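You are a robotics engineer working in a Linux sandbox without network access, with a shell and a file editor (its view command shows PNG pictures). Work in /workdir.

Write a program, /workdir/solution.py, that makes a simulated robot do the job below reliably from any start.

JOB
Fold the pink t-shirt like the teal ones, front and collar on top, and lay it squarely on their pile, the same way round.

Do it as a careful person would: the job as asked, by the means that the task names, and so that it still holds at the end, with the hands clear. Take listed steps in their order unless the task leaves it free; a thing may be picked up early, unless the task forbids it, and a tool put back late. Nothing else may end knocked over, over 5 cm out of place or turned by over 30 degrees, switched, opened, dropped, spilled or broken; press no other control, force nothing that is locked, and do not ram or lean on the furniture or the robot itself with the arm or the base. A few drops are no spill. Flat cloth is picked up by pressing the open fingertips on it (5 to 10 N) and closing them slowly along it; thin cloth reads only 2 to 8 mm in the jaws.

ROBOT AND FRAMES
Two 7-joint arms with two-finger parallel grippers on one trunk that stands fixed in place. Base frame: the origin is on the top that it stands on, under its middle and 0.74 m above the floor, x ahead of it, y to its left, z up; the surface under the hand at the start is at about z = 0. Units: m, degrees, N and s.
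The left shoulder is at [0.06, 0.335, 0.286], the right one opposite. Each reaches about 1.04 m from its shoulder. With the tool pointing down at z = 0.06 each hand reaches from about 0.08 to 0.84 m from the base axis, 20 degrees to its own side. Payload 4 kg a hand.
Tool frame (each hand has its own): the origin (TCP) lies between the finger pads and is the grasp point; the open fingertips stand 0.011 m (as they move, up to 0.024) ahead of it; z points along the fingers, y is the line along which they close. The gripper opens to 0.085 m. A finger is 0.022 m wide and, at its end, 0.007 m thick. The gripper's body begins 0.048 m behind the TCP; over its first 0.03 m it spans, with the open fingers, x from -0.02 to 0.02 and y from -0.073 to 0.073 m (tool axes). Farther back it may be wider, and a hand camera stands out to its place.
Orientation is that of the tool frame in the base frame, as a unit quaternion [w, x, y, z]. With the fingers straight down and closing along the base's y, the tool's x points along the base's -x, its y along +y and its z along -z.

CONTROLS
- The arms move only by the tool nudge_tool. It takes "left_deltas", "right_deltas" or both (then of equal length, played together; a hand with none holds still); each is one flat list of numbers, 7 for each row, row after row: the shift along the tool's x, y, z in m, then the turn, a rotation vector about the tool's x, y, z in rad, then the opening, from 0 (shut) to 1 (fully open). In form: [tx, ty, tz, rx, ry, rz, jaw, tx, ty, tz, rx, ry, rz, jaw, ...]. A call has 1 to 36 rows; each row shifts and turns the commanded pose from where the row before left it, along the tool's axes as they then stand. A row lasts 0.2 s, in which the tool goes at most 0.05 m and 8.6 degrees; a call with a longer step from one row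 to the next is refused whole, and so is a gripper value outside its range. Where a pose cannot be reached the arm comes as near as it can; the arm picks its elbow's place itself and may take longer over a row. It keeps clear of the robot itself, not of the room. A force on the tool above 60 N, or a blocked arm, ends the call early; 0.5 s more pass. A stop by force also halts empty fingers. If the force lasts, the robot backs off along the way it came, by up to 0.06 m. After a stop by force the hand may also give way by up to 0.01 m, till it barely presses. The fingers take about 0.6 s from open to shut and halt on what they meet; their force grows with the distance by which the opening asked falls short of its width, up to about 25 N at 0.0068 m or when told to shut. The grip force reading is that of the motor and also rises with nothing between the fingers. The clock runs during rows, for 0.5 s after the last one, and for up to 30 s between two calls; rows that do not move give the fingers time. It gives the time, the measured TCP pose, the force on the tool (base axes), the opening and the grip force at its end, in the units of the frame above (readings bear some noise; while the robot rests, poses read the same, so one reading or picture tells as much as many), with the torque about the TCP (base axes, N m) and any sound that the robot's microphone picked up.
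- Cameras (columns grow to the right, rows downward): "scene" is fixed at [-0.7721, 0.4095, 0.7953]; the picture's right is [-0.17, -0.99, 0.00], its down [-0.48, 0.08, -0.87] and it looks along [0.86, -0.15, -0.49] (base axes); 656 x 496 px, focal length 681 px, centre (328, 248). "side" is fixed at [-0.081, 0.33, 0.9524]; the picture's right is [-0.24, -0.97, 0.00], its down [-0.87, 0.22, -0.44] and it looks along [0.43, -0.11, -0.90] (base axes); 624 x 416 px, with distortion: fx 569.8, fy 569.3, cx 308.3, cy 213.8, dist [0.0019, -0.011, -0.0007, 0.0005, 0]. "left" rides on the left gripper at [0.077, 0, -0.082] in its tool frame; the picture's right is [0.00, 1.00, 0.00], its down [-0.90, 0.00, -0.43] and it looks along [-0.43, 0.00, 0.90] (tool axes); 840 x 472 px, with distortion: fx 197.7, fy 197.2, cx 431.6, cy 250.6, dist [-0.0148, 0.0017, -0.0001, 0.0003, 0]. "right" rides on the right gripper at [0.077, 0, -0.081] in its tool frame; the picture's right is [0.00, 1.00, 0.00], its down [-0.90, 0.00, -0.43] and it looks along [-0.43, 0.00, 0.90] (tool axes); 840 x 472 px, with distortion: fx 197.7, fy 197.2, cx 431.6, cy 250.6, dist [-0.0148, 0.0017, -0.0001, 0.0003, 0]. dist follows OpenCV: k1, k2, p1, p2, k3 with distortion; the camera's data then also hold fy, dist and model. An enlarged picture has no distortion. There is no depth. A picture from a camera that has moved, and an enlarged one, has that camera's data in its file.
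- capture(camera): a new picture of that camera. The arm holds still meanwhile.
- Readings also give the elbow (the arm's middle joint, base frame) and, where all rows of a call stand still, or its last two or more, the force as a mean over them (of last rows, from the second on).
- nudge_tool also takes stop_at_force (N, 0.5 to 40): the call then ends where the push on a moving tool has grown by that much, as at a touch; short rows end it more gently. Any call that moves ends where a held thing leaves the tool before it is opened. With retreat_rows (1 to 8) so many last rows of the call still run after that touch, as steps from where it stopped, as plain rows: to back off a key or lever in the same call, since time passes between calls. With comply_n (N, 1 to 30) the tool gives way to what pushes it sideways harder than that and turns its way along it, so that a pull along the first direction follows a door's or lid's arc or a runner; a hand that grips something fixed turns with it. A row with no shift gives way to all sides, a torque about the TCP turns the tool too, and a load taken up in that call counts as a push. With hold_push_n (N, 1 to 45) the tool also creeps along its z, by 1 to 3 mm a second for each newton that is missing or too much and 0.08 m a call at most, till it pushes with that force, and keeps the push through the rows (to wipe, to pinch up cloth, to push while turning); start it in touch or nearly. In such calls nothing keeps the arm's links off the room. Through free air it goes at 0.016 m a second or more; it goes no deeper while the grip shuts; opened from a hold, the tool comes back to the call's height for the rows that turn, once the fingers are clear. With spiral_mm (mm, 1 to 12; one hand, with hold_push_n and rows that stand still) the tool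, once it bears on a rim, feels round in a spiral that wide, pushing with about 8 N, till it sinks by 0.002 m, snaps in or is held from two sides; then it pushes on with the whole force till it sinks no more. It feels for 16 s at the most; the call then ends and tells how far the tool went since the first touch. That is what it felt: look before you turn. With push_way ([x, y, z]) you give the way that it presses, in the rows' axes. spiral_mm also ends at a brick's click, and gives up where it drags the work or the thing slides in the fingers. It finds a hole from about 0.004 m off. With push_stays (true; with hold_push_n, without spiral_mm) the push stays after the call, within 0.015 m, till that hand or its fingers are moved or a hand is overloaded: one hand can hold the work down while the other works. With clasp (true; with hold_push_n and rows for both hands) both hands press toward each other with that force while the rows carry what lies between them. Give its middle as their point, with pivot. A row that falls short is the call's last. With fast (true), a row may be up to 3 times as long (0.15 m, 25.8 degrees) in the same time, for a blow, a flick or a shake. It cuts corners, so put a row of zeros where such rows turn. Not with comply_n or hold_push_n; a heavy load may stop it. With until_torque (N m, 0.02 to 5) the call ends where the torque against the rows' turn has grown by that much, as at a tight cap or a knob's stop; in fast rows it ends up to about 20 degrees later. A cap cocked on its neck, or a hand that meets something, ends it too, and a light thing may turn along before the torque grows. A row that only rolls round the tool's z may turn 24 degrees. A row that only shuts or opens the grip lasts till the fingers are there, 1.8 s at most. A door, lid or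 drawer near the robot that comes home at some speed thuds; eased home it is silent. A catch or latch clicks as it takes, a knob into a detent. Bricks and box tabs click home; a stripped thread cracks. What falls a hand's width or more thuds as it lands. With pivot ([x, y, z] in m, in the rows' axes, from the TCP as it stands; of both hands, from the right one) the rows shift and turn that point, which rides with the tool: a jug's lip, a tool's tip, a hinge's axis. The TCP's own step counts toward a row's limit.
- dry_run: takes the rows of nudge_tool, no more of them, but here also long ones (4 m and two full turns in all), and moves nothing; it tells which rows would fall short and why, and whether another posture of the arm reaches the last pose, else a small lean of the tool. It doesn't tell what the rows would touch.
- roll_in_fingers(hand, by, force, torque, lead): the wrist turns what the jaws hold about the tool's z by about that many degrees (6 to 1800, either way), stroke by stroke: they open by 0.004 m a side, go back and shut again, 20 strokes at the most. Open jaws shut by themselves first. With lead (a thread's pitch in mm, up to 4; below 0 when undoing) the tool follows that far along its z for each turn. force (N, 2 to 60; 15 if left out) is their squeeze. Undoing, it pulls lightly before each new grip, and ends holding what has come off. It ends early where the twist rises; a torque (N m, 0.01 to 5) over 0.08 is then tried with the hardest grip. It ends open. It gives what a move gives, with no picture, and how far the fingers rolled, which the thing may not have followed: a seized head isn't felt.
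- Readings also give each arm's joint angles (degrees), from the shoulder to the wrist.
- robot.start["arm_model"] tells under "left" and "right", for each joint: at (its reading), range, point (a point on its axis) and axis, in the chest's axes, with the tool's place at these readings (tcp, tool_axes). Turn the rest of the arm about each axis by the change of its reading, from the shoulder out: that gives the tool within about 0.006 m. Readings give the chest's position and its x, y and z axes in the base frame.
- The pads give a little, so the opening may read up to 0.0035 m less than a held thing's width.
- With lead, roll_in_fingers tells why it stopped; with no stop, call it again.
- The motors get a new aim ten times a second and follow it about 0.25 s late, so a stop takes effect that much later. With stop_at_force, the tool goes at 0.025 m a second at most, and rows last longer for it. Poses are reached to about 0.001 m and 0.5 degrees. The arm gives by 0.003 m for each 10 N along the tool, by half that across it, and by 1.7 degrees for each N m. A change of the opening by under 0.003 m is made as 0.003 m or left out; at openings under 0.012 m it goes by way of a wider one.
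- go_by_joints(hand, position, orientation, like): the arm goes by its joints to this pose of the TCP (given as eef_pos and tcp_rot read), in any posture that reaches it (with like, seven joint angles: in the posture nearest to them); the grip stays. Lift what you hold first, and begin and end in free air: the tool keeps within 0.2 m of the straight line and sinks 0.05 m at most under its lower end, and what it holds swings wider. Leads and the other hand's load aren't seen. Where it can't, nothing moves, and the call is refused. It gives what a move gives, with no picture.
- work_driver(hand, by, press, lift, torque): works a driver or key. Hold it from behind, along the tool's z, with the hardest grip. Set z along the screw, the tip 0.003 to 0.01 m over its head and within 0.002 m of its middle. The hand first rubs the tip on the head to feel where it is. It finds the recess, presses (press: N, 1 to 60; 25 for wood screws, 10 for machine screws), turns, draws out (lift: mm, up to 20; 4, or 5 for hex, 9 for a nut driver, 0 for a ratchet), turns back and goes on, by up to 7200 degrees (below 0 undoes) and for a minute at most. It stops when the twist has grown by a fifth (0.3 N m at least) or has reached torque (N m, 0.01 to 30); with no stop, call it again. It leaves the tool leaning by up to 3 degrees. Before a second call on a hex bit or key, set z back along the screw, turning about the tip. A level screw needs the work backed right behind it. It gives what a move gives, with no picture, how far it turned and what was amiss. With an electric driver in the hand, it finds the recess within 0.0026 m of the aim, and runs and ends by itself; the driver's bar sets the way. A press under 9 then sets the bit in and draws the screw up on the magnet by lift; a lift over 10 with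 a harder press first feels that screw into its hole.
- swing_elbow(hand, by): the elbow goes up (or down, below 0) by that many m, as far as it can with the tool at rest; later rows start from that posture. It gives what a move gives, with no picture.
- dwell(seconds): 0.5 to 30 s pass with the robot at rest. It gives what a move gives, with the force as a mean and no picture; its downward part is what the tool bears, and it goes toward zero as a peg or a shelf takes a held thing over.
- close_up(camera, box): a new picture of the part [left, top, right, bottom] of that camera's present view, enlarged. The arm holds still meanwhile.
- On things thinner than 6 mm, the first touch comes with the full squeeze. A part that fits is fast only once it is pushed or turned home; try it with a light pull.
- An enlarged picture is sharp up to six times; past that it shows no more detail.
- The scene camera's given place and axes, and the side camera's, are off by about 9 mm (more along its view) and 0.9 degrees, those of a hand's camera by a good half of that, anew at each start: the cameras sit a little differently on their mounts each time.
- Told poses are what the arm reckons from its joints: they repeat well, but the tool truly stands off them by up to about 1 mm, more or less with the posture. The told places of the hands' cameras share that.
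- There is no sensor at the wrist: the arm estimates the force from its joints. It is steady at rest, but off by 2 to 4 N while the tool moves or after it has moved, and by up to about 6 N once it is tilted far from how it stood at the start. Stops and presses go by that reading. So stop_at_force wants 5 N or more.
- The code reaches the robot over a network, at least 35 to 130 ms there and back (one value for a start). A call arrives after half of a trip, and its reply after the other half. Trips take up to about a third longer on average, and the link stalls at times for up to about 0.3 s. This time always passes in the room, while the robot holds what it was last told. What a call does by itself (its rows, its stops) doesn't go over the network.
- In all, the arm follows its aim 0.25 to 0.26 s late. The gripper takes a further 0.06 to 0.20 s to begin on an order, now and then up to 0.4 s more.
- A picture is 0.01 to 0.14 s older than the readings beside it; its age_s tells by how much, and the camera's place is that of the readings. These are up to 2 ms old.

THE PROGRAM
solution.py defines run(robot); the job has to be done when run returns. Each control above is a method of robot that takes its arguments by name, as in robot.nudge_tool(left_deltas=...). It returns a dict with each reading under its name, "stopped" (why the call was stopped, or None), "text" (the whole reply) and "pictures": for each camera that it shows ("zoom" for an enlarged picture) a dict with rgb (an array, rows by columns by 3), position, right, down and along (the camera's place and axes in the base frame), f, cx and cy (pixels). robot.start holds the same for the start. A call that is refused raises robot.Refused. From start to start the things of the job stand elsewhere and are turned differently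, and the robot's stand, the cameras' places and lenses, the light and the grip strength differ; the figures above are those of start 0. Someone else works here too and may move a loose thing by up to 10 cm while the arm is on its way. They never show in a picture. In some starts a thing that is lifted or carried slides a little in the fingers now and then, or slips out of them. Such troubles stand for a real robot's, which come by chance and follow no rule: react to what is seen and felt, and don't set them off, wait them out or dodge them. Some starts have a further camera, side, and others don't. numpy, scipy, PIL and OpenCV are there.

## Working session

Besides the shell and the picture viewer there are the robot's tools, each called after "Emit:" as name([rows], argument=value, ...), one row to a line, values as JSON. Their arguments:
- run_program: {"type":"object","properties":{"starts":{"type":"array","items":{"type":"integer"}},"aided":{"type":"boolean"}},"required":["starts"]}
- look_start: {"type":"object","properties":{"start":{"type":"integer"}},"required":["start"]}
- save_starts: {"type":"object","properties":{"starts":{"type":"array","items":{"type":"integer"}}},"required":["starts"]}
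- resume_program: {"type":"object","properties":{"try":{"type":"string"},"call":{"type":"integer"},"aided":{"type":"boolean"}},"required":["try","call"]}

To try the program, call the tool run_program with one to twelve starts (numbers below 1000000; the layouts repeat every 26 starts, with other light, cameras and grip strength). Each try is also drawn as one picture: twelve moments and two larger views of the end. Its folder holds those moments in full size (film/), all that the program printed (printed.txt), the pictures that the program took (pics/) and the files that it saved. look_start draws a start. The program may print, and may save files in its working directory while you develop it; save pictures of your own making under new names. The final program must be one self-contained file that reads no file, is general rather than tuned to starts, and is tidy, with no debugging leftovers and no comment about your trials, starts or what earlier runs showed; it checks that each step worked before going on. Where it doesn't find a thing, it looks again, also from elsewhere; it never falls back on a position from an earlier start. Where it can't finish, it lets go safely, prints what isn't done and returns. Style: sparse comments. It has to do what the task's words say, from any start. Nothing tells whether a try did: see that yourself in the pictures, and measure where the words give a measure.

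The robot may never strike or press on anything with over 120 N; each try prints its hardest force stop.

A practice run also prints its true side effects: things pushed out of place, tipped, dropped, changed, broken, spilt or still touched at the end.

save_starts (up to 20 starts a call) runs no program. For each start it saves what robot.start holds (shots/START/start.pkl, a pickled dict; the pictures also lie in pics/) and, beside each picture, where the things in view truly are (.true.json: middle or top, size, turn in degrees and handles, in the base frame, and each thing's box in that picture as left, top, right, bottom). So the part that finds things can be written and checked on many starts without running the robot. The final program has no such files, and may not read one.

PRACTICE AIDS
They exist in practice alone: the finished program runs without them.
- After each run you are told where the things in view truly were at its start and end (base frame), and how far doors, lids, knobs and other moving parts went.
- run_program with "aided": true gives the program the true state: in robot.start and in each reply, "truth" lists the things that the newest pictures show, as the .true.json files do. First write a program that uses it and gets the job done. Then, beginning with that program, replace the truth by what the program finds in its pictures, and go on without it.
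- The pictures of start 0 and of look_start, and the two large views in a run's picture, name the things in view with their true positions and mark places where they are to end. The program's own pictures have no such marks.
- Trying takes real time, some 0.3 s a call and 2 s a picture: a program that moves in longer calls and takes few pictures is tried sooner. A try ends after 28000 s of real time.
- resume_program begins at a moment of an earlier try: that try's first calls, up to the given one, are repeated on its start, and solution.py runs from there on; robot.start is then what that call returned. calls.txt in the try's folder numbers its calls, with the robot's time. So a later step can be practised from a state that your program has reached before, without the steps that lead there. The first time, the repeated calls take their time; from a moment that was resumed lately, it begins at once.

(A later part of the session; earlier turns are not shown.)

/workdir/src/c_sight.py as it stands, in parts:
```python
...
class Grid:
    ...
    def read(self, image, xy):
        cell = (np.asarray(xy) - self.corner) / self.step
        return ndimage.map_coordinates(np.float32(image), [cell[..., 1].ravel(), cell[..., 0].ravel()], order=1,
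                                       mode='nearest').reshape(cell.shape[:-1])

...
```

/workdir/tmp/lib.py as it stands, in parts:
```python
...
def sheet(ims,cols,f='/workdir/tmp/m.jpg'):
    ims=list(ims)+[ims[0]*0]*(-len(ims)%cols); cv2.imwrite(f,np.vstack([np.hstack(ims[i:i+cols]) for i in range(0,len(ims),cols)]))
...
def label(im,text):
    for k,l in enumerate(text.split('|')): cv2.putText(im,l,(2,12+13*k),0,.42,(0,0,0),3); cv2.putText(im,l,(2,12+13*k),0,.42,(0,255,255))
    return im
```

View /workdir/tmp/m.jpg

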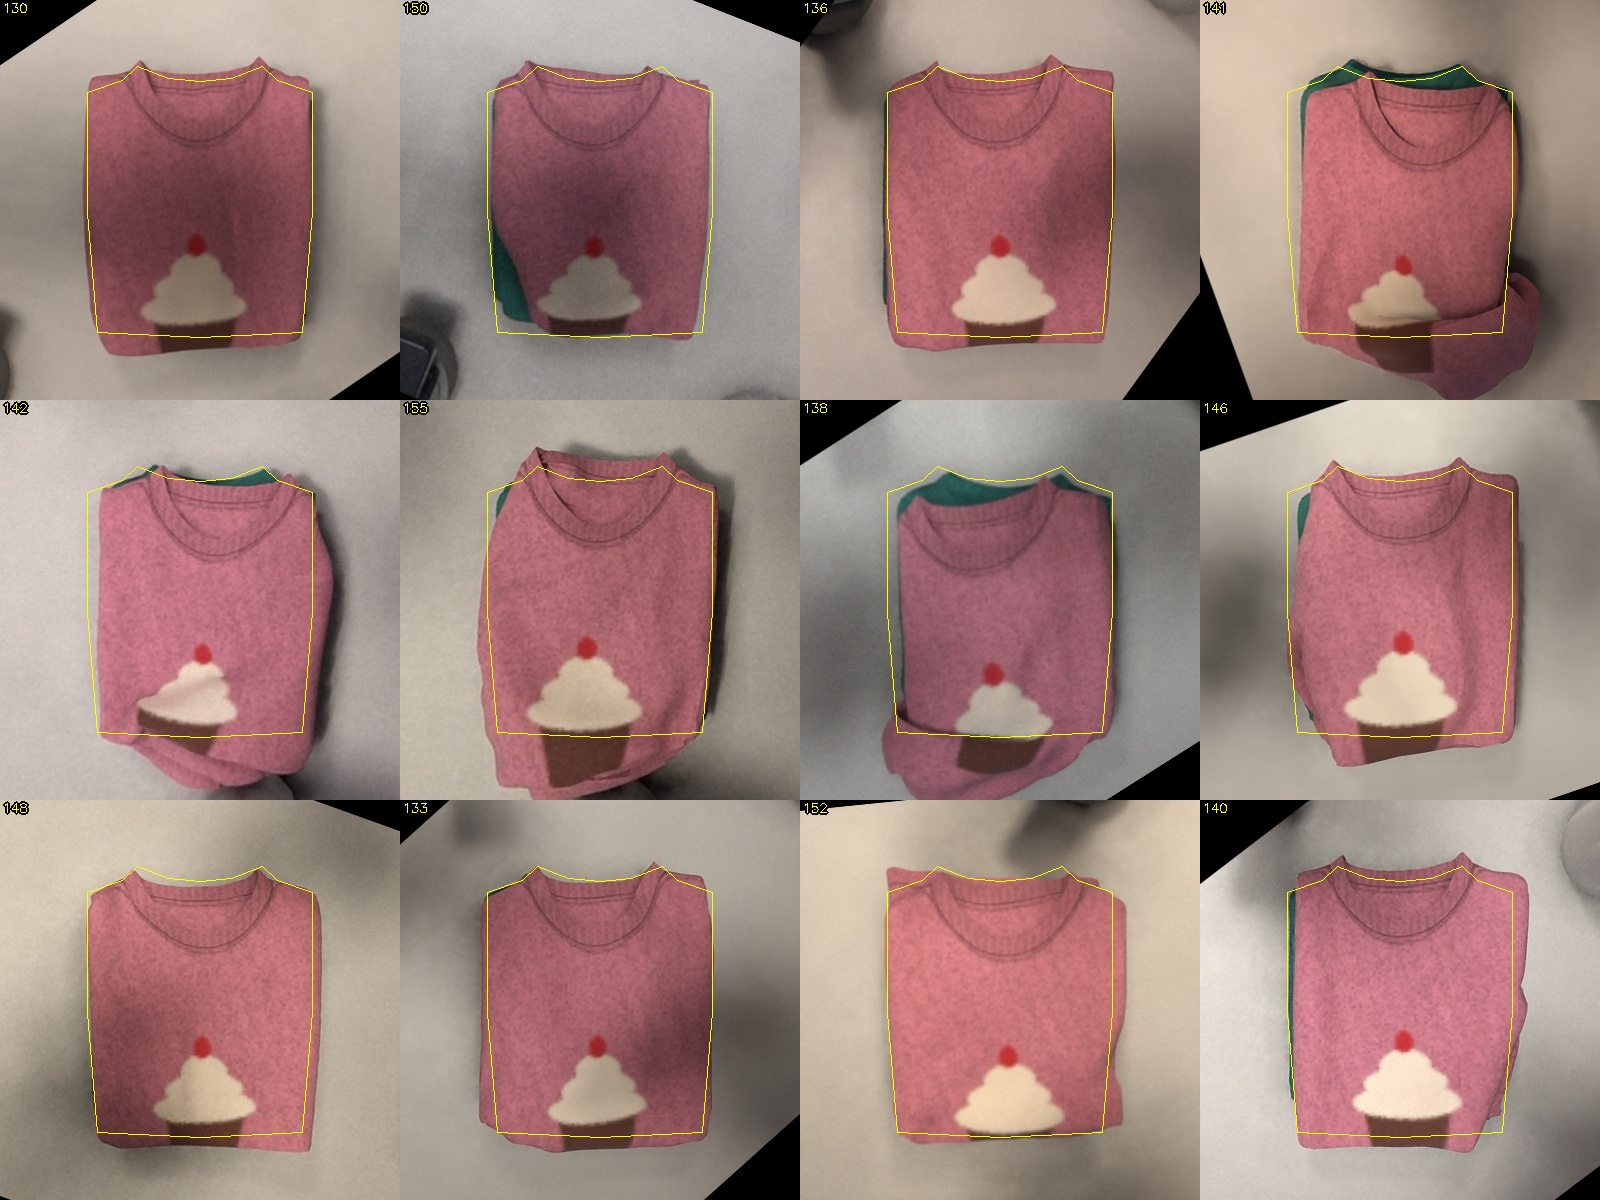

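```bash
cd /workdir; grep -A12 "STOP" runs/016_start138/log.txt | cut -c1-300 | head -60; echo; cut -c1-260 runs/016_start152/log.txt | grep -v went | head -150
```

```text
[108|689] STOP t: 107.6
left_eef_pos: [0.3605, 0.0491, 0.4391]
left_tcp_rot: [-0.003, -0.131, 0.991, 0.003]
left_contact_force: [-5.0, 0.6, -0.3]
left_wrist_torque: [-0.23, -0.06, 0.02]
left_opening: 0.0036
left_gripper_force: 38.5
left_joint angles: [31.7, 15.3, -16.4, 65.0, 4.3, 100.7, 118.0]
left_elbow: [0.1561 | o [3.6, 3.2] tip [[0.36, 0.049, 0.417], [0.088, -0.024, 0.418]] F [[-5, 1, 0], [3, 3, -1]] q3 [-16.4, -20.0] stopped in row 5 (left hand): the force on the tool changed by as much as was asked; the commanded pose now lies on the row's line, as far along as the tool got
[108|689] taut | o [3.6, 3.2] tip [[0.36, 0.049, 0.417], [0.088, -0.024, 0.418]] F [[-5, 1, 0], [3, 3, -1]] q3 [-16.4, -20.0] stopped in row 5 (left hand): the force on the tool changed by as much as was asked; the commanded pose now lies on the row's line, as far along as the tool got
[108|695] stretched 0.273 | o [3.6, 3.2] tip [[0.356, 0.049, 0.416], [0.092, -0.022, 0.419]] F [[-2, 0, 0], [2, 0, -1]] q3 [-16.6, -19.6] None
[114|745] laid True | o [3.6, 3.2] tip [[0.473, -0.385, 0.012], [0.209, -0.456, 0.013]] F [[-3, 1, -1], [2, 2, 1]] q3 [-27.0, 21.3] None
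[120|765] went left [4, 0] 2.3 0.001 | o [85.0, 85.3] tip [[0.409, -0.023, 0.34], [0.208, -0.457, 0.123]] F [[0, 1, 0], [1, -1, 0]] q3 [-2.3, 25.1] None
--
[287|1801] STOP t: 287.2
left_eef_pos: [0.0914, -0.2368, 0.1297]
left_tcp_rot: [0.267, 0.951, -0.149, 0.049]
left_contact_force: [0.8, 1.0, -0.4]
left_wrist_torque: [-0.06, 0.0, -0.06]
left_opening: 0.0853
left_gripper_force: 0.1
left_joint angles: [82.7, 31.4, -4.6, 112.0, 12.5, 5.2, -80.3]
left_elbow: [0.0931, 0. | o [85.3, 85.3] tip [[0.092, -0.248, 0.111], [0.383, -0.327, 0.112]] F [[1, 1, 0], [-1, 1, 0]] q3 [-4.6, 2.0] stopped in row 9 (right hand): the arm was blocked (arm near the other arm); the commanded pose is now the measured one
[291|1807] went right [0, 1] 0.5 0.001 | o [85.3, 85.3] tip [[0.091, -0.248, 0.11], [0.282, -0.33, 0.398]] F [[1, 1, 0], [0, -1, 0]] q3 [-4.6, 0.5] None
[296|1814] went left [1, 1] 4.9 0.001 | o [85.3, 85.3] tip [[0.205, -0.072, 0.399], [0.282, -0.33, 0.398]] F [[-1, 0, 0], [0, -1, 0]] q3 [-4.9, 0.5] None
[296|1817] flaws ['it is not on the pile'] 0.0 | o [85.3, 85.3] tip [[0.205, -0.072, 0.399], [0.282, -0.33, 0.398]] F [[-1, 0, 0], [0, -1, 0]] q3 [-4.9, 0.5] None
[296|1817] half True True {1: np.float64(0.19545575603695808), -1: np.float64(0.18729482506106512)} {1: np.float64(0.21347073083279827), -1: np.float64(0.2166891650202103)} 0.045 0.217 (np.float64(-0.15972180990337279), np.float64(0.1638639283956618)) | o [85.3, 85.3] tip [[0.205, -0.072, 0.399], [0

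[22|35] pile [0.259, 0.062, 3.714] 0.001 5.785 | o [85.3, 85.3] tip [[0.283, 0.104, 0.318], [0.203, -0.061, 0.239]] F [[1, 2, 1], [1, 0, 3]] q3 [-6.6, -1.1] None
[29|45] flaws ['it is not on the pile'] 0.0 | o [85.3, 85.3] tip [[0.273, -0.069, 0.238], [0.274, -0.32, 0.239]] F [[0, 1, 0], [0, 2, 2]] q3 [-2.2, 0.4] None
[29|45] half False False None None None None None | o [85.3, 85.3] tip [[0.273, -0.069, 0.238], [0.274, -0.32, 0.239]] F [[0, 1, 0], [0, 2, 2]] q3 [-2.2, 0.4] None
[29|45] state 0.3 0.21 0.0 [0.145, -0.262, 0.607, 0.007, -0.024, 0.003] 0 | o [85.3, 85.3] tip [[0.273, -0.069, 0.238], [0.274, -0.32, 0.239]] F [[0, 1, 0], [0, 2, 2]] q3 [-2.2, 0.4] None
[29|51] option ends 0.001 | o [85.3, 85.3] tip [[0.273, -0.069, 0.238], [0.274, -0.32, 0.239]] F [[0, 1, 0], [0, 2, 2]] q3 [-2.2, 0.4] None
[29|51] ends plan 16.399 0.001 [0.12, -0.28, 3.403] [[0.241, -0.1], [0.332, -0.26]] 0.33 | o [85.3, 85.3] tip [[0.273, -0.069, 0.238], [0.274, -0.32, 0.239]] F [[0, 1, 0], [0, 2, 2]] q3 [-2.2, 0.4] None
[56|278] pinched | o [3.5, 4.0] tip [[0.241, -0.101, 0.006], [0.332, -0.261, 0.006]] F [[-2, 0, 7], [1, 0, 7]] q3 [-0.3, 0.9] None
[60|340] up True | o [3.2, 2.5] tip [[0.528, -0.065, 0.416], [0.581, -0.262, 0.418]] F [[1, 0, 0], [-1, 2, 0]] q3 [2.2, 8.1] None
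[65|396] stretched 0.341 | o [3.2, 2.5] tip [[0.51, 0.002, 0.414], [0.598, -0.328, 0.419]] F [[0, 0, 0], [1, 2, 0]] q3 [1.9, 9.5] None
[70|460] laid True | o [3.2, 2.5] tip [[0.077, -0.118, 0.014], [0.165, -0.443, 0.01]] F [[1, 2, 1], [1, 0, 3]] q3 [-5.6, 16.1] None
[79|494] flaws ['it is not on the pile'] 0.0 | o [85.3, 85.3] tip [[0.206, -0.116, 0.458], [0.283, -0.371, 0.458]] F [[-1, 0, 1], [2, 0, 1]] q3 [-1.3, 2.4] None
[79|494] half False False None None None None None | o [85.3, 85.3] tip [[0.206, -0.116, 0.458], [0.283, -0.371, 0.458]] F [[-1, 0, 1], [2, 0, 1]] q3 [-1.3, 2.4] None
[79|494] state 0.57 0.611 0.001 [0.211, -0.269, 3.25, -0.073, -0.014, -0.01] 224 | o [85.3, 85.3] tip [[0.206, -0.116, 0.458], [0.283, -0.371, 0.458]] F [[-1, 0, 1], [2, 0, 1]] q3 [-1.3, 2.4] None
[79|496] option ends 0.001 | o [85.3, 85.3] tip [[0.206, -0.116, 0.458], [0.283, -0.371, 0.458]] F [[-1, 0, 1], [2, 0, 1]] q3 [-1.3, 2.4] None
[79|496] ends plan 15.689 0.001 [0.12, -0.28, 3.403] [[0.328, -0.107], [0.411, -0.386]] 0.33 | o [85.3, 85.3] tip [[0.206, -0.116, 0.458], [0.283, -0.371, 0.458]] F [[-1, 0, 1], [2, 0, 1]] q3 [-1.3, 2.4] None
[102|673] pinched | o [6.0, 2.7] tip [[0.328, -0.108, 0.006], [0.411, -0.386, 0.005]] F [[1, -1, 7], [2, 0, 7]] q3 [-0.3, 1.5] None
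[106|719] up True | o [6.0, 2.7] tip [[0.515, -0.013, 0.416], [0.594, -0.313, 0.42]] F [[0, -2, -1], [0, 1, 2]] q3 [-3.5, 1.9] None
[108|731] stretched 0.335 | o [6.0, 2.7] tip [[0.511, -0.001, 0.416], [0.597, -0.325, 0.419]] F [[2, -5, 0], [0, 5, 3]] q3 [-3.8, 2.1] None
[113|777] laid True | o [6.0, 2.7] tip [[0.078, -0.12, 0.014], [0.162, -0.443, 0.014]] F [[1, -3, 1], [-1, 4, 3]] q3 [-5.5, 10.6] None
[133|927] flaws ['it is not on the pile'] 0.0 | o [84.8, 85.3] tip [[0.363, 0.092, 0.459], [0.282, -0.345, 0.459]] F [[-1, 0, 2], [2, 0, 2]] q3 [11.7, 2.8] None
[133|927] half False False None None None None None | o [84.8, 85.3] tip [[0.363, 0.092, 0.459], [0.282, -0.345, 0.459]] F [[-1, 0, 2], [2, 0, 2]] q3 [11.7, 2.8] None
[133|927] state 0.806 0.82 0.0 [0.238, -0.217, 0.329, -0.016, -0.023, 0.008] 0 | o [84.8, 85.3] tip [[0.363, 0.092, 0.459], [0.282, -0.345, 0.459]] F [[-1, 0, 2], [2, 0, 2]] q3 [11.7, 2.8] None
[133|929] option shoulders 0.0 | o [84.8, 85.3] tip [[0.363, 0.092, 0.459], [0.282, -0.345, 0.459]] F [[-1, 0, 2], [2, 0, 2]] q3 [11.7, 2.8] None
[133|929] shoulders plan 19.728 0.0 [0.3, -0.5, 4.451] [[0.345, -0.061], [0.413, -0.279]] 0.25 | o [84.8, 85.3] tip [[0.363, 0.092, 0.459], [0.282, -0.345, 0.459]] F [[-1, 0, 2], [2, 0, 2]] q3 [11.7, 2.8] None
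[152|1082] pinched | o [3.2, 3.2] tip [[0.345, -0.061, 0.006], [0.412, -0.278, 0.006]] F [[-2, 0, 7], [1, 1, 7]] q3 [-0.7, -1.6] None
[155|1129] up True | o [3.2, 2.7] tip [[0.299, -0.03, 0.381], [0.537, -0.092, 0.382]] F [[2, 0, 0], [-1, 2, 0]] q3 [6.4, -9.7] None
[156|1139] stretched 0.257 | o [3.2, 2.7] tip [[0.293, -0.028, 0.382], [0.542, -0.094, 0.382]] F [[4, -1, 1], [-5, 2, 1]] q3 [6.2, -9.5] None
[161|1190] laid True | o [3.2, 2.7] tip [[0.176, -0.467, 0.014], [0.426, -0.534, 0.012]] F [[4, 0, 1], [-3, 2, 4]] q3 [-5.8, 0.0] None
[172|1230] flaws ['it is not on the pile'] 0.0 | o [85.3, 85.3] tip [[0.275, -0.167, 0.459], [0.351, -0.425, 0.458]] F [[2, 0, 1], [0, -1, 0]] q3 [2.2, -4.3] None
[172|1230] half False False None None None None None | o [85.3, 85.3] tip [[0.275, -0.167, 0.459], [0.351, -0.425, 0.458]] F [[2, 0, 1], [0, -1, 0]] q3 [2.2, -4.3] None
[172|1231] state 0.955 0.87 0.0 [0.332, -0.376, 4.404, 0.081, -0.05, -0.013] 492 | o [85.3, 85.3] tip [[0.275, -0.167, 0.459], [0.351, -0.425, 0.458]] F [[2, 0, 1], [0, -1, 0]] q3 [2.2, -4.3] None
[172|1233] option hem 1.745 | o [85.3, 85.3] tip [[0.275, -0.167, 0.459], [0.351, -0.425, 0.458]] F [[2, 0, 1], [0, -1, 0]] q3 [2.2, -4.3] None
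[172|1233] hem plan 27.905 1.745 [0.14, -0.3, 3.403] [[0.281, -0.186], [0.507, -0.23]] 0.288 | o [85.3, 85.3] tip [[0.275, -0.167, 0.459], [0.351, -0.425, 0.458]] F [[2, 0, 1], [0, -1, 0]] q3 [2.2, -4.3] None
[207|1370] pinched | o [4.0, 4.5] tip [[0.508, -0.232, 0.005], [0.281, -0.185, 0.006]] F [[0, -1, 7], [0, 2, 7]] q3 [-1.4, 0.1] None
[211|1409] up True | o [4.0, 3.5] tip [[0.542, -0.066, 0.413], [0.607, -0.307, 0.417]] F [[0, 0, -1], [1, 1, 1]] q3 [11.8, 4.8] None
[213|1423] STOP t: 213.3
left_eef_pos: [0.5343, -0.0436, 0.4346]
left_tcp_rot: [0.103, 0.78, -0.602, 0.136]
left_contact_force: [-1.0, -3.5, -0.9]
left_wrist_torque: [-0.12, -0.38, 0.01]
left_opening: 0.004
left_gripper_force: 30.9
left_joint angles: [37.0, 31.5, 14.0, 43.8, -22.0, 91.7, 46.1]
left_elbow: [0.2401,  | o [4.0, 3.5] tip [[0.536, -0.051, 0.414], [0.612, -0.319, 0.417]] F [[-1, -4, -1], [-1, 4, 2]] q3 [14.0, 4.5] stopped in row 6 (right hand): the force on the tool changed by as much as was asked; the commanded pose now lies on the row's
[213|1423] taut | o [4.0, 3.5] tip [[0.536, -0.051, 0.414], [0.612, -0.319, 0.417]] F [[-1, -4, -1], [-1, 4, 2]] q3 [14.0, 4.5] stopped in row 6 (right hand): the force on the tool changed by as much as was asked; the commanded pose now lies on the row's line,
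[214|1430] stretched 0.27 | o [4.0, 3.5] tip [[0.539, -0.055, 0.413], [0.609, -0.315, 0.417]] F [[0, -2, 0], [-2, 1, 1]] q3 [14.1, 4.5] None
[219|1480] laid True | o [4.0, 2.7] tip [[0.104, -0.172, 0.012], [0.175, -0.428, 0.012]] F [[0, -2, 0], [1, 2, 3]] q3 [5.7, 5.4] None
[229|1514] flaws ['it is not on the pile'] 0.0 | o [85.3, 85.3] tip [[0.263, -0.126, 0.459], [0.263, -0.378, 0.458]] F [[-1, 1, 1], [0, -1, 0]] q3 [-0.8, -0.1] None
[229|1514] half False False None None None None None | o [85.3, 85.3] tip [[0.263, -0.126, 0.459], [0.263, -0.378, 0.458]] F [[-1, 1, 1], [0, -1, 0]] q3 [-0.8, -0.1] None
[229|1514] state 1.181 0.938 0.0 [0.318, -0.269, 0.172, 0.054, -0.031, -0.045] 464 | o [85.3, 85.3] tip [[0.263, -0.126, 0.459], [0.263, -0.378, 0.458]] F [[-1, 1, 1], [0, -1, 0]] q3 [-0.8, -0.1] None
[229|1516] option hem 0.328 | o [85.3, 85.3] tip [[0.263, -0.126, 0.459], [0.263, -0.378, 0.458]] F [[-1, 1, 1], [0, -1, 0]] q3 [-0.8, -0.1] None
[229|1516] hem plan 26.6 0.328 [0.14, -0.3, 3.403] [[0.154, -0.41], [0.102, -0.164]] 0.288 | o [85.3, 85.3] tip [[0.263, -0.126, 0.459], [0.263, -0.378, 0.458]] F [[-1, 1, 1], [0, -1, 0]] q3 [-0.8, -0.1] None
[251|1600] pinched | o [5.3, 6.0] tip [[0.102, -0.167, 0.006], [0.153, -0.407, 0.009]] F [[-2, 0, 7], [2, 0, 7]] q3 [0.5, -0.4] None
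[255|1640] up True | o [3.5, 5.5] tip [[0.54, -0.052, 0.415], [0.611, -0.315, 0.415]] F [[0, -2, -1], [0, 1, 0]] q3 [6.4, -7.6] None
[257|1653] STOP t: 256.8
left_eef_pos: [0.5285, -0.0341, 0.4352]
left_tcp_rot: [0.003, 0.79, -0.576, 0.213]
left_contact_force: [1.2, -0.6, 1.1]
left_wrist_torque: [0.23, 0.08, -0.05]
left_opening: 0.0035
left_gripper_force: 39.9
left_joint angles: [41.7, 21.2, 6.3, 61.9, -2.6, 72.5, 36.1]
left_elbow: [0.1769, 0.23 | o [3.5, 0.0] tip [[0.536, -0.04, 0.415], [0.614, -0.329, 0.416]] F [[1, -1, 1], [2, 2, 2]] q3 [6.3, -7.3] stopped in row 4 (right hand): the held thing left the tool; the commanded pose is now the measured one
[257|1653] stretched 0.3 | o [3.5, 0.0] tip [[0.536, -0.04, 0.415], [0.614, -0.329, 0.416]] F [[1, -1, 1], [2, 2, 2]] q3 [6.3, -7.3] stopped in row 4 (right hand): the held thing left the tool; the commanded pose is now the measured one
[262|1694] laid False | o [3.5, 0.0] tip [[0.101, -0.154, 0.011], [0.178, -0.445, 0.012]] F [[1, 0, 2], [1, 0, 1]] q3 [4.0, -1.0] None
[273|1724] flaws ['it is not on the pile'] 0.0 | o [85.3, 85.3] tip [[0.262, -0.126, 0.459], [0.34, -0.382, 0.458]] F [[1, 0, 0], [0, 0, 0]] q3 [-0.2, -10.2] None
[273|1724] half False False None None None None None | o [85.3, 85.3] tip [[0.262, -0.126, 0.459], [0.34, -0.382, 0.458]] F [[1, 0, 0], [0, 0, 0]] q3 [-0.2, -10.2] None
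[273|1724] state 0.415 0.399 0.0 [0.346, -0.189, 0.542, 0.043, 0.008, 0.002] 95 | o [85.3, 85.3] tip [[0.262, -0.126, 0.459], [0.34, -0.382, 0.458]] F [[1, 0, 0], [0, 0, 0]] q3 [-0.2, -10.2] None
[273|1726] option ends 0.001 | o [85.3, 85.3] tip [[0.262, -0.126, 0.459], [0.34, -0.382, 0.458]] F [[1, 0, 0], [0, 0, 0]] q3 [-0.2, -10.2] None
[273|1726] ends plan 15.62 0.001 [0.12, -0.28, 3.403] [[0.369, 0.018], [0.512, -0.101]] 0.33 | o [85.3, 85.3] tip [[0.262, -0.126, 0.459], [0.34, -0.382, 0.458]] F [[1, 0, 0], [0, 0, 0]] q3 [-0.2, -10.2] None
[288|1763] STOP t: 288.2
left_eef_pos: [0.3691, 0.018, 0.0619]
left_tcp_rot: [0.0, 0.941, -0.339, -0.001]
left_contact_force: [0.9, 1.4, 0.9]
left_wrist_torque: [-0.16, 0.11, -0.02]
left_opening: 0.0452
left_gripper_force: 0.0
left_joint angles: [44.9, 36.7, -0.4, 106.5, 0.3, 36.9, -5.7]
left_elbow: [0.2419, 0.156, | o [45.2, 45.2] tip [[0.369, 0.018, 0.04], [0.513, -0.1, 0.013]] F [[1, 1, 1], [0, 0, 4]] q3 [-0.4, 1.1] stopped in row 7 (left hand): the force on the tool changed by as much as was asked; the commanded pose now lies on the row's 
[292|1806] again ['left'] | o [0.0, 3.2] tip [[0.369, 0.018, 0.027], [0.513, -0.1, 0.009]] F [[0, 0, 2], [1, 1, 6]] q3 [-0.1, 1.2] None
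[298|1854] STOP t: 297.6
left_eef_pos: [0.3671, 0.0115, 0.0424]
left_tcp_rot: [-0.002, 0.939, -0.343, 0.001]
left_contact_force: [0.8, 1.2, 0.3]
left_wrist_torque: [-0.12, 0.1, 0.01]
left_opening: 0.0447
left_gripper_force: 0.2
left_joint angles: [45.8, 39.2, -0.3, 106.6, 0.9, 34.2, -6.7]
left_elbow: [0.249, 0.1431 | o [44.7, 3.2] tip [[0.367, 0.012, 0.02], [0.514, -0.1, 0.009]] F [[1, 1, 0], [1, 1, 4]] q3 [-0.3, 1.2] stopped in row 14 (left hand): the force on the tool changed by as much as was asked; the commanded pose now lies on the row's l
[305|1906] pinched | o [4.7, 3.2] tip [[0.368, 0.011, 0.008], [0.514, -0.1, 0.009]] F [[0, 1, 6], [2, 0, 4]] q3 [-0.4, 1.2] None
[308|1928] up True | o [4.5, 2.7] tip [[0.527, -0.063, 0.418], [0.581, -0.264, 0.419]] F [[0, 1, 1], [1, 2, 0]] q3 [-7.2, 12.3] None
[310|1939] STOP t: 310.5
left_eef_pos: [0.5122, -0.0324, 0.4371]
left_tcp_rot: [0.005, 0.789, -0.576, 0.215]
left_contact_force: [1.8, -3.3, 0.1]
left_wrist_torque: [0.05, 0.07, 0.07]
left_opening: 0.0045
left_gripper_force: 5.6
left_joint angles: [34.2, 19.3, -7.6, 64.5, 4.2, 71.5, 31.0]
left_elbow: [0.1781, 0.257 | o [4.5, 2.7] tip [[0.52, -0.038, 0.417], [0.588, -0.288, 0.419]] F [[2, -3, 0], [0, 3, 2]] q3 [-7.6, 12.8] stopped in row 9 (left hand): the force on the tool changed by as much as was asked; the commanded pose now lies on the row'
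[310|1939] taut | o [4.5, 2.7] tip [[0.52, -0.038, 0.417], [0.588, -0.288, 0.419]] F [[2, -3, 0], [0, 3, 2]] q3 [-7.6, 12.8] stopped in row 9 (left hand): the force on the tool changed by as much as was asked; the commanded pose now lies on the row's line, as 
[311|1943] stretched 0.249 | o [4.5, 2.7] tip [[0.522, -0.043, 0.417], [0.586, -0.283, 0.419]] F [[0, 1, 1], [1, 1, 1]] q3 [-7.5, 12.8] None
[317|1976] laid True | o [4.5, 2.7] tip [[0.089, -0.158, 0.012], [0.151, -0.401, 0.015]] F [[2, 0, 4], [3, 2, 4]] q3 [-2.9, 15.9] None
[327|2003] flaws ['it is not on the pile'] 0.0 | o [85.3, 84.8] tip [[0.206, -0.115, 0.459], [0.284, -0.372, 0.458]] F [[0, 0, 1], [1, 0, 0]] q3 [-3.1, 1.7] None
[327|2003] half False False None None None None None | o [85.3, 84.8] tip [[0.206, -0.115, 0.459], [0.284, -0.372, 0.458]] F [[0, 0, 1], [1, 0, 0]] q3 [-3.1, 1.7] None
[327|2004] state 1.096 0.896 0.0 [0.262, -0.263, 3.589, -0.002, -0.037, 0.008] 0 | o [85.3, 84.8] tip [[0.206, -0.115, 0.459], [0.284, -0.372, 0.458]] F [[0, 0, 1], [1, 0, 0]] q3 [-3.1, 1.7] None
[327|2005] option hem 0.0 | o [85.3, 84.8] tip [[0.206, -0.115, 0.459], [0.284, -0.372, 0.458]] F [[0, 0, 1], [1, 0, 0]] q3 [-3.1, 1.7] None
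[327|2005] hem plan 23.214 0.0 [0.14, -0.3, 3.403] [[0.374, -0.057], [0.496, -0.305]] 0.288 | o [85.3, 84.8] tip [[0.206, -0.115, 0.459], [0.284, -0.372, 0.458]] F [[0, 0, 1], [1, 0, 0]] q3 [-3.1, 1.7] None
[345|2067] pinched | o [3.2, 3.2] tip [[0.374, -0.058, 0.005], [0.496, -0.305, 0.005]] F [[0, 1, 6], [-1, 0, 6]] q3 [-1.2, 1.1] None
[348|2089] up True | o [3.2, 2.7] tip [[0.539, -0.044, 0.415], [0.611, -0.322, 0.417]] F [[0, 0, 0], [1, 1, 0]] q3 [-7.7, 6.2] None
[349|2095] stretched 0.298 | o [3.2, 2.7] tip [[0.537, -0.039, 0.415], [0.612, -0.327, 0.417]] F [[0, 0, -1], [1, 1, 1]] q3 [-7.8, 6.3] None
[355|2124] laid True | o [3.2, 2.7] tip [[0.1, -0.156, 0.013], [0.179, -0.443, 0.011]] F [[0, -2, 1], [2, 2, 2]] q3 [-9.2, 6.9] None
[364|2144] flaws ['it is not on the pile'] 0.0 | o [85.3, 85.3] tip [[0.262, -0.125, 0.459], [0.341, -0.382, 0.458]] F [[0, 0, 0], [1, 2, 1]] q3 [-0.5, -5.5] None
[364|2144] half False False None None None None None | o [85.3, 85.3] tip [[0.262, -0.125, 0.459], [0.341, -0.382, 0.458]] F [[0, 0, 0], [1, 2, 1]] q3 [-0.5, -5.5] None
[364|2144] state 1.405 0.966 0.0 [0.316, -0.246, 0.254, 0.05, -0.014, -0.059] 487 | o [85.3, 85.3] tip [[0.262, -0.125, 0.459], [0.341, -0.382, 0.458]] F [[0, 0, 0], [1, 2, 1]] q3 [-0.5, -5.5] None
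[364|2147] option half 0.0 | o [85.3, 85.3] tip [[0.262, -0.125, 0.459], [0.341, -0.382, 0.458]] F [[0, 0, 0], [1, 2, 1]] q3 [-0.5, -5.5] None
[364|2147] half plan 14.551 0.0 [0.16, -0.3, 2.88] [[0.34, -0.389], [0.263, -0.108]] 0.292 | o [85.3, 85.3] tip [[0.262, -0.125, 0.459], [0.341, -0.382, 0.458]] F [[0, 0, 0], [1, 2, 1]] q3 [-0.5, -5.5] None
[380|2176] pinched | o [3.2, 2.5] tip [[0.264, -0.109, 0.006], [0.34, -0.389, 0.004]] F [[2, 2, 7], [0, 1, 7]] q3 [-0.8, 0.1] None
[384|2193] up True | o [3.2, 2.5] tip [[0.535, -0.248, 0.236], [0.461, -0.532, 0.237]] F [[0, -1, 0], [1, 1, 2]] q3 [-8.5, 11.1] None
[384|2197] stretched 0.299 | o [3.2, 2.5] tip [[0.536, -0.246, 0.236], [0.46, -0.535, 0.237]] F [[0, 0, 1], [1, 0, 2]] q3 [-8.5, 11.1] None
[389|2232] laid True | o [3.2, 2.5] tip [[0.198, -0.155, 0.012], [0.122, -0.444, 0.011]] F [[2, 1, 2], [1, 0, 4]] q3 [-5.0, 8.7] None
[398|2257] flaws ['it is not on the pile'] 0.0 | o [85.3, 85.3] tip [[0.34, -0.196, 0.398], [0.181, -0.362, 0.398]] F [[1, 0, 0], [1, 1, 1]] q3 [-3.6, 0.2] None
[398|2257] half True True {1: np.float64(0.2000135959574984), -1: np.float64(0.19601505610781284)} {1: np.float64(0.20919774453984163), -1: np.float64(0.21063426268741586)} 0.022 0.218 (np.float64(-0.1611179403725541), np.float64(0.15840465171618062)) | o [85.
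[406|2269] pile [0.247, 0.065, 3.74] 0.001 4.726 | o [85.3, 85.3] tip [[0.359, 0.101, 0.319], [0.2, -0.065, 0.318]] F [[0, 0, 1], [1, 0, 2]] q3 [-1.7, 0.2] None
[406|2270] option pile 0.912 | o [85.3, 85.3] tip [[0.359, 0.101, 0.319], [0.2, -0.065, 0.318]] F [[0, 0, 1], [1, 0, 2]] q3 [-1.7, 0.2] None
[406|2270] pile plan 9.805 0.912 [0.292, 0.016, 5.311] [[0.173, -0.211], [0.354, -0.255]] 0.186 | o [85.3, 85.3] tip [[0.359, 0.101, 0.319], [0.2, -0.065, 0.318]] F [[0, 0, 1], [1, 0, 2]] q3 [-1.7, 0.2] None
[433|2326] pinched | o [4.0, 4.5] tip [[0.177, -0.212, 0.007], [0.354, -0.255, 0.006]] F [[1, 0, 8], [0, -1, 7]] q3 [3.7, -0.5] None
[439|2393] up True | o [3.5, 4.0] tip [[0.359, 0.083, 0.374], [0.202, -0.021, 0.376]] F [[0, 1, 0], [3, 1, 1]] q3 [4.9, -72.2] None
[439|2393] stretched 0.188 | o [3.5, 4.0] tip [[0.359, 0.083, 0.374], [0.202, -0.021, 0.376]] F [[0, 1, 0], [3, 1, 1]] q3 [4.9, -72.2] None
[444|2460] laid True | o [3.5, 4.0] tip [[0.372, 0.069, 0.062], [0.215, -0.038, 0.062]] F [[-1, -1, 2], [1, 2, 3]] q3 [5.8, -121.1] None
[456|2484] flaws [] [-0.092, -0.115, 0.101, 0.106, 0.003, 0.004, 0.009, 0.003, 0.922, -0.001, 0.015, 0.043] | o [85.3, 84.8] tip [[0.338, 0.127, 0.318], [0.182, -0.036, 0.318]] F [[0, 1, 1], [0, 0, 1]] q3 [1.1, -3.1] None
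[456|2484] result None | o [85.3, 84.8] tip [[0.338, 0.127, 0.318], [0.182, -0.036, 0.318]] F [[0, 1, 1], [0, 0, 1]] q3 [1.1, -3.1] None
```

```bash
cd /workdir; python3 tmp/an1.py 015; python3 tmp/an3.py 016; ls runs/016_start141
```

```text
104 right crease [-0.093  0.007] 7.6 4.0 4.0 collar [-0.091  0.193] 1.1 1.1 1.1 end [-0.072 -0.102] [-0.074  0.087] low -0.124 cherry -0.052 grew 0.012 sh 0.189 hem 0.218 turn 43
107 right crease [0.091 0.012] 8.2 4.1 4.1 collar [0.088 0.197] 5.4 5.1 5.1 end [ 0.073 -0.101] [0.072 0.092] low -0.112 cherry -0.047 grew 0.004 sh 0.197 hem 0.209 turn -2
110 right crease [0.091 0.012] 1.9 1.9 1.9 collar [0.091 0.198] 5.3 4.3 4.3 end [ 0.073 -0.101] [0.072 0.094] low -0.112 cherry -0.038 grew 0.008 sh 0.198 hem 0.211 turn 92
112 right crease [0.09  0.011] 5.6 4.8 4.8 collar [0.091 0.193] 4.4 4.4 4.4 end [ 0.072 -0.101] [0.073 0.087] low -0.115 cherry -0.042 grew 0.004 sh 0.202 hem 0.208 turn 108
116 left crease [0.09 0.01] 4.0 3.6 3.6 collar [0.089 0.19 ] 7.2 6.4 6.4 end [ 0.074 -0.101] [0.073 0.088] low -0.114 cherry -0.04 grew 0.008 sh 0.196 hem 0.205 turn 44
117 right crease [0.09  0.013] 6.4 2.3 2.3 collar [0.091 0.196] 8.5 4.4 4.4 end [ 0.072 -0.101] [0.074 0.092] low -0.109 cherry -0.044 grew -0.001 sh 0.192 hem 0.217 turn 92
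119 right crease [0.091 0.012] 6.4 3.6 3.6 collar [0.091 0.194] 7.6 3.6 3.6 end [ 0.074 -0.097] [0.073 0.091] low -0.115 cherry -0.047 grew 0.005 sh 0.189 hem 0.211 turn 94
122 left crease [-0.09   0.011] 7.1 3.6 3.6 collar [-0.091  0.19 ] 2.8 2.8 2.8 end [-0.072 -0.106] [-0.072  0.083] low -0.116 cherry -0.061 grew -0.003 sh 0.186 hem 0.223 turn 26
122 left crease [-0.091  0.015] 2.4 2.4 2.4 collar [-0.09   0.196] 4.3 4.1 4.1 end [-0.073 -0.105] [-0.072  0.089] low -0.125 cherry -0.038 grew 0.016 sh 0.204 hem 0.21 turn 115
124 right crease [-0.089  0.016] 4.4 3.6 3.6 collar [-0.09   0.198] 3.6 3.6 3.6 end [-0.072 -0.1  ] [-0.07   0.092] low -0.128 cherry -0.052 grew 0.013 sh 0.194 hem 0.209 turn -143
125 left crease [-0.09   0.013] 2.5 2.1 2.1 collar [-0.091  0.199] 4.7 4.4 4.4 end [-0.072 -0.102] [-0.074  0.093] low -0.119 cherry -0.047 grew 0.005 sh 0.197 hem 0.211 turn -80
126 left crease [-0.089  0.014] 4.3 3.6 3.6 collar [-0.09   0.192] 3.6 3.3 3.3 end [-0.074 -0.104] [-0.072  0.085] low -0.141 cherry -0.062 grew 0.019 sh 0.189 hem 0.222 turn -117
129 right crease [0.092 0.014] 4.0 3.6 3.6 collar [0.091 0.193] 5.3 4.3 4.0 end [ 0.071 -0.1  ] [0.072 0.087] low -0.116 cherry -0.04 grew 0.011 sh 0.195 hem 0.207 turn -85
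130 k05 by cup [ 0.143 -0.008 -0.146 -0.007] by front [ 0.139 -0.009 -0.15  -0.013] o [3.5 5.9] sh [0.209 0.205] mean 0.2067 sum 0.1961 hem [0.209 0.207] skew 0.022 turn f-fit -0.014 x [ 0.042 -0.012 -0.062]
133 k06 by cup [ 0.144 -0.013 -0.146 -0.007] by front [ 0.153 -0.007 -0.137 -0.01 ] o [3.6 5.2] sh [0.201 0.198] mean 0.1998 sum 0.1911 hem [0.203 0.198] skew 0.015 turn f-fit -0.03 x [ 0.045 -0.027 -0.113]
136 k05 by cup [ 0.149 -0.006 -0.148 -0.003] by front [ 0.15  -0.009 -0.147 -0.006] o [6.  6.9] sh [0.205 0.194] mean 0.1994 sum 0.1915 hem [0.208 0.197] skew 0.062 turn f-fit -0.002 x [0.02  0.005 0.003]
138 k05 by cup [ 0.15  -0.006 -0.155 -0.002] by front [ 0.151 -0.004 -0.154 -0.011] o [3.2 2.9] sh [0.216 0.21 ] mean 0.213 sum 0.2055 hem [0.22  0.213] skew 0.029 turn f-fit -0.033 x [ 0.043  0.017 -0.003]
138 k08 by cup [ 0.15  -0.003 -0.151 -0.007] by front [ 0.149 -0.006 -0.153 -0.009] o [3.2 6.1] sh [0.195 0.188] mean 0.1914 sum 0.1839 hem [0.213 0.217] skew 0.043 turn f-fit -0.0 x [ 0.036  0.001 -0.06 ]
140 k05 by cup [ 0.151 -0.005 -0.148 -0.002] by front [ 0.142 -0.008 -0.157 -0.003] o [3.6 6.4] sh [0.207 0.207] mean 0.2072 sum 0.2015 hem [0.211 0.211] skew 0.002 turn f-fit 0.005 x [ 0.026 -0.006  0.002]
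141 k05 by cup [ 0.145 -0.002 -0.149 -0.004] by front [ 0.143 -0.007 -0.151 -0.005] o [5.5 3.1] sh [0.203 0.198] mean 0.2006 sum 0.1946 hem [0.205 0.203] skew 0.025 turn f-fit 0.011 x [ 0.033 -0.004 -0.034]
142 k05 by cup [ 0.144 -0.005 -0.148 -0.006] by front [ 0.144 -0.008 -0.148 -0.007] o [3.7 6.5] sh [0.2 0.2] mean 0.1996 sum 0.1921 hem [0.208 0.205] skew 0.001 turn f-fit 0.007 x [ 0.011 -0.008 -0.023]
146 k05 by cup [ 0.152 -0.001 -0.15  -0.005] by front [ 0.15  -0.006 -0.153 -0.008] o [3.6 5.1] sh [0.211 0.203] mean 0.2067 sum 0.1996 hem [0.213 0.209] skew 0.044 turn f-fit 0.006 x [0.023 0.    0.009]
148 k05 by cup [ 0.138 -0.012 -0.143 -0.006] by front [ 0.137 -0.007 -0.144 -0.012] o [3.1 2.5] sh [0.205 0.201] mean 0.2029 sum 0.1933 hem [0.203 0.201] skew 0.019 turn f-fit -0.039 x [ 0.04  -0.026 -0.082]
150 k07 by cup [ 0.139 -0.009 -0.142 -0.011] by front [ 0.133 -0.011 -0.148 -0.01 ] o [5.2 3.2] sh [0.204 0.201] mean 0.2022 sum 0.1918 hem [0.202 0.208] skew 0.018 turn f-fit 0.01 x [ 0.045 -0.029 -0.097]
152 k11 by cup [ 0.144 -0.006 -0.146 -0.011] by front [ 0.145 -0.012 -0.145 -0.008] o [2.5 3.2] sh [0.2   0.196] mean 0.1981 sum 0.1878 hem [0.209 0.211] skew 0.021 turn f-fit 0.029 x [ 0.044 -0.017 -0.06 ]
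155 k05 by cup [ 0.152 -0.002 -0.151 -0.002] by front [ 0.148 -0.003 -0.154 -0.01 ] o [3.6 3.2] sh [0.202 0.204] mean 0.2028 sum 0.1964 hem [0.211 0.206] skew -0.012 turn f-fit -0.024 x [0.019 0.027 0.002]
calls.txt
film
film.png
k01_first.pkl
k02_pilelook.pkl
k03_start.pkl
k04_ends.pkl
k05_hem.pkl
k06_half.pkl
k07_pilelook.pkl
k08_pile.pkl
log.txt
pics
printed.txt
solution.py
w05_halfhang_left.jpg
w05_halfhang_scene.jpg
w05_halfhang_side.jpg
w07_pilehang_left.jpg
w07_pilehang_scene.jpg
w07_pilehang_side.jpg
```

```bash
cd /workdir; python3 - <<'E'
exec(open('/workdir/tmp/lib.py').read())
ims=[]
for s in (141,142,138,148,133,150):
    for c in ('scene','left'):
        f=sorted(glob.glob(f'runs/016_start{s}/w*pilehang_{c}.jpg'))[-1]
        im=cv2.imread(f)
        if c=='scene': im=im[20:400,60:600]
        else: im=im[:,120:720]
        ims.append(label(cv2.resize(im,(480,370)),f'{s} {c}'))
sheet(ims,4)
E
```

```text
(no output)
```

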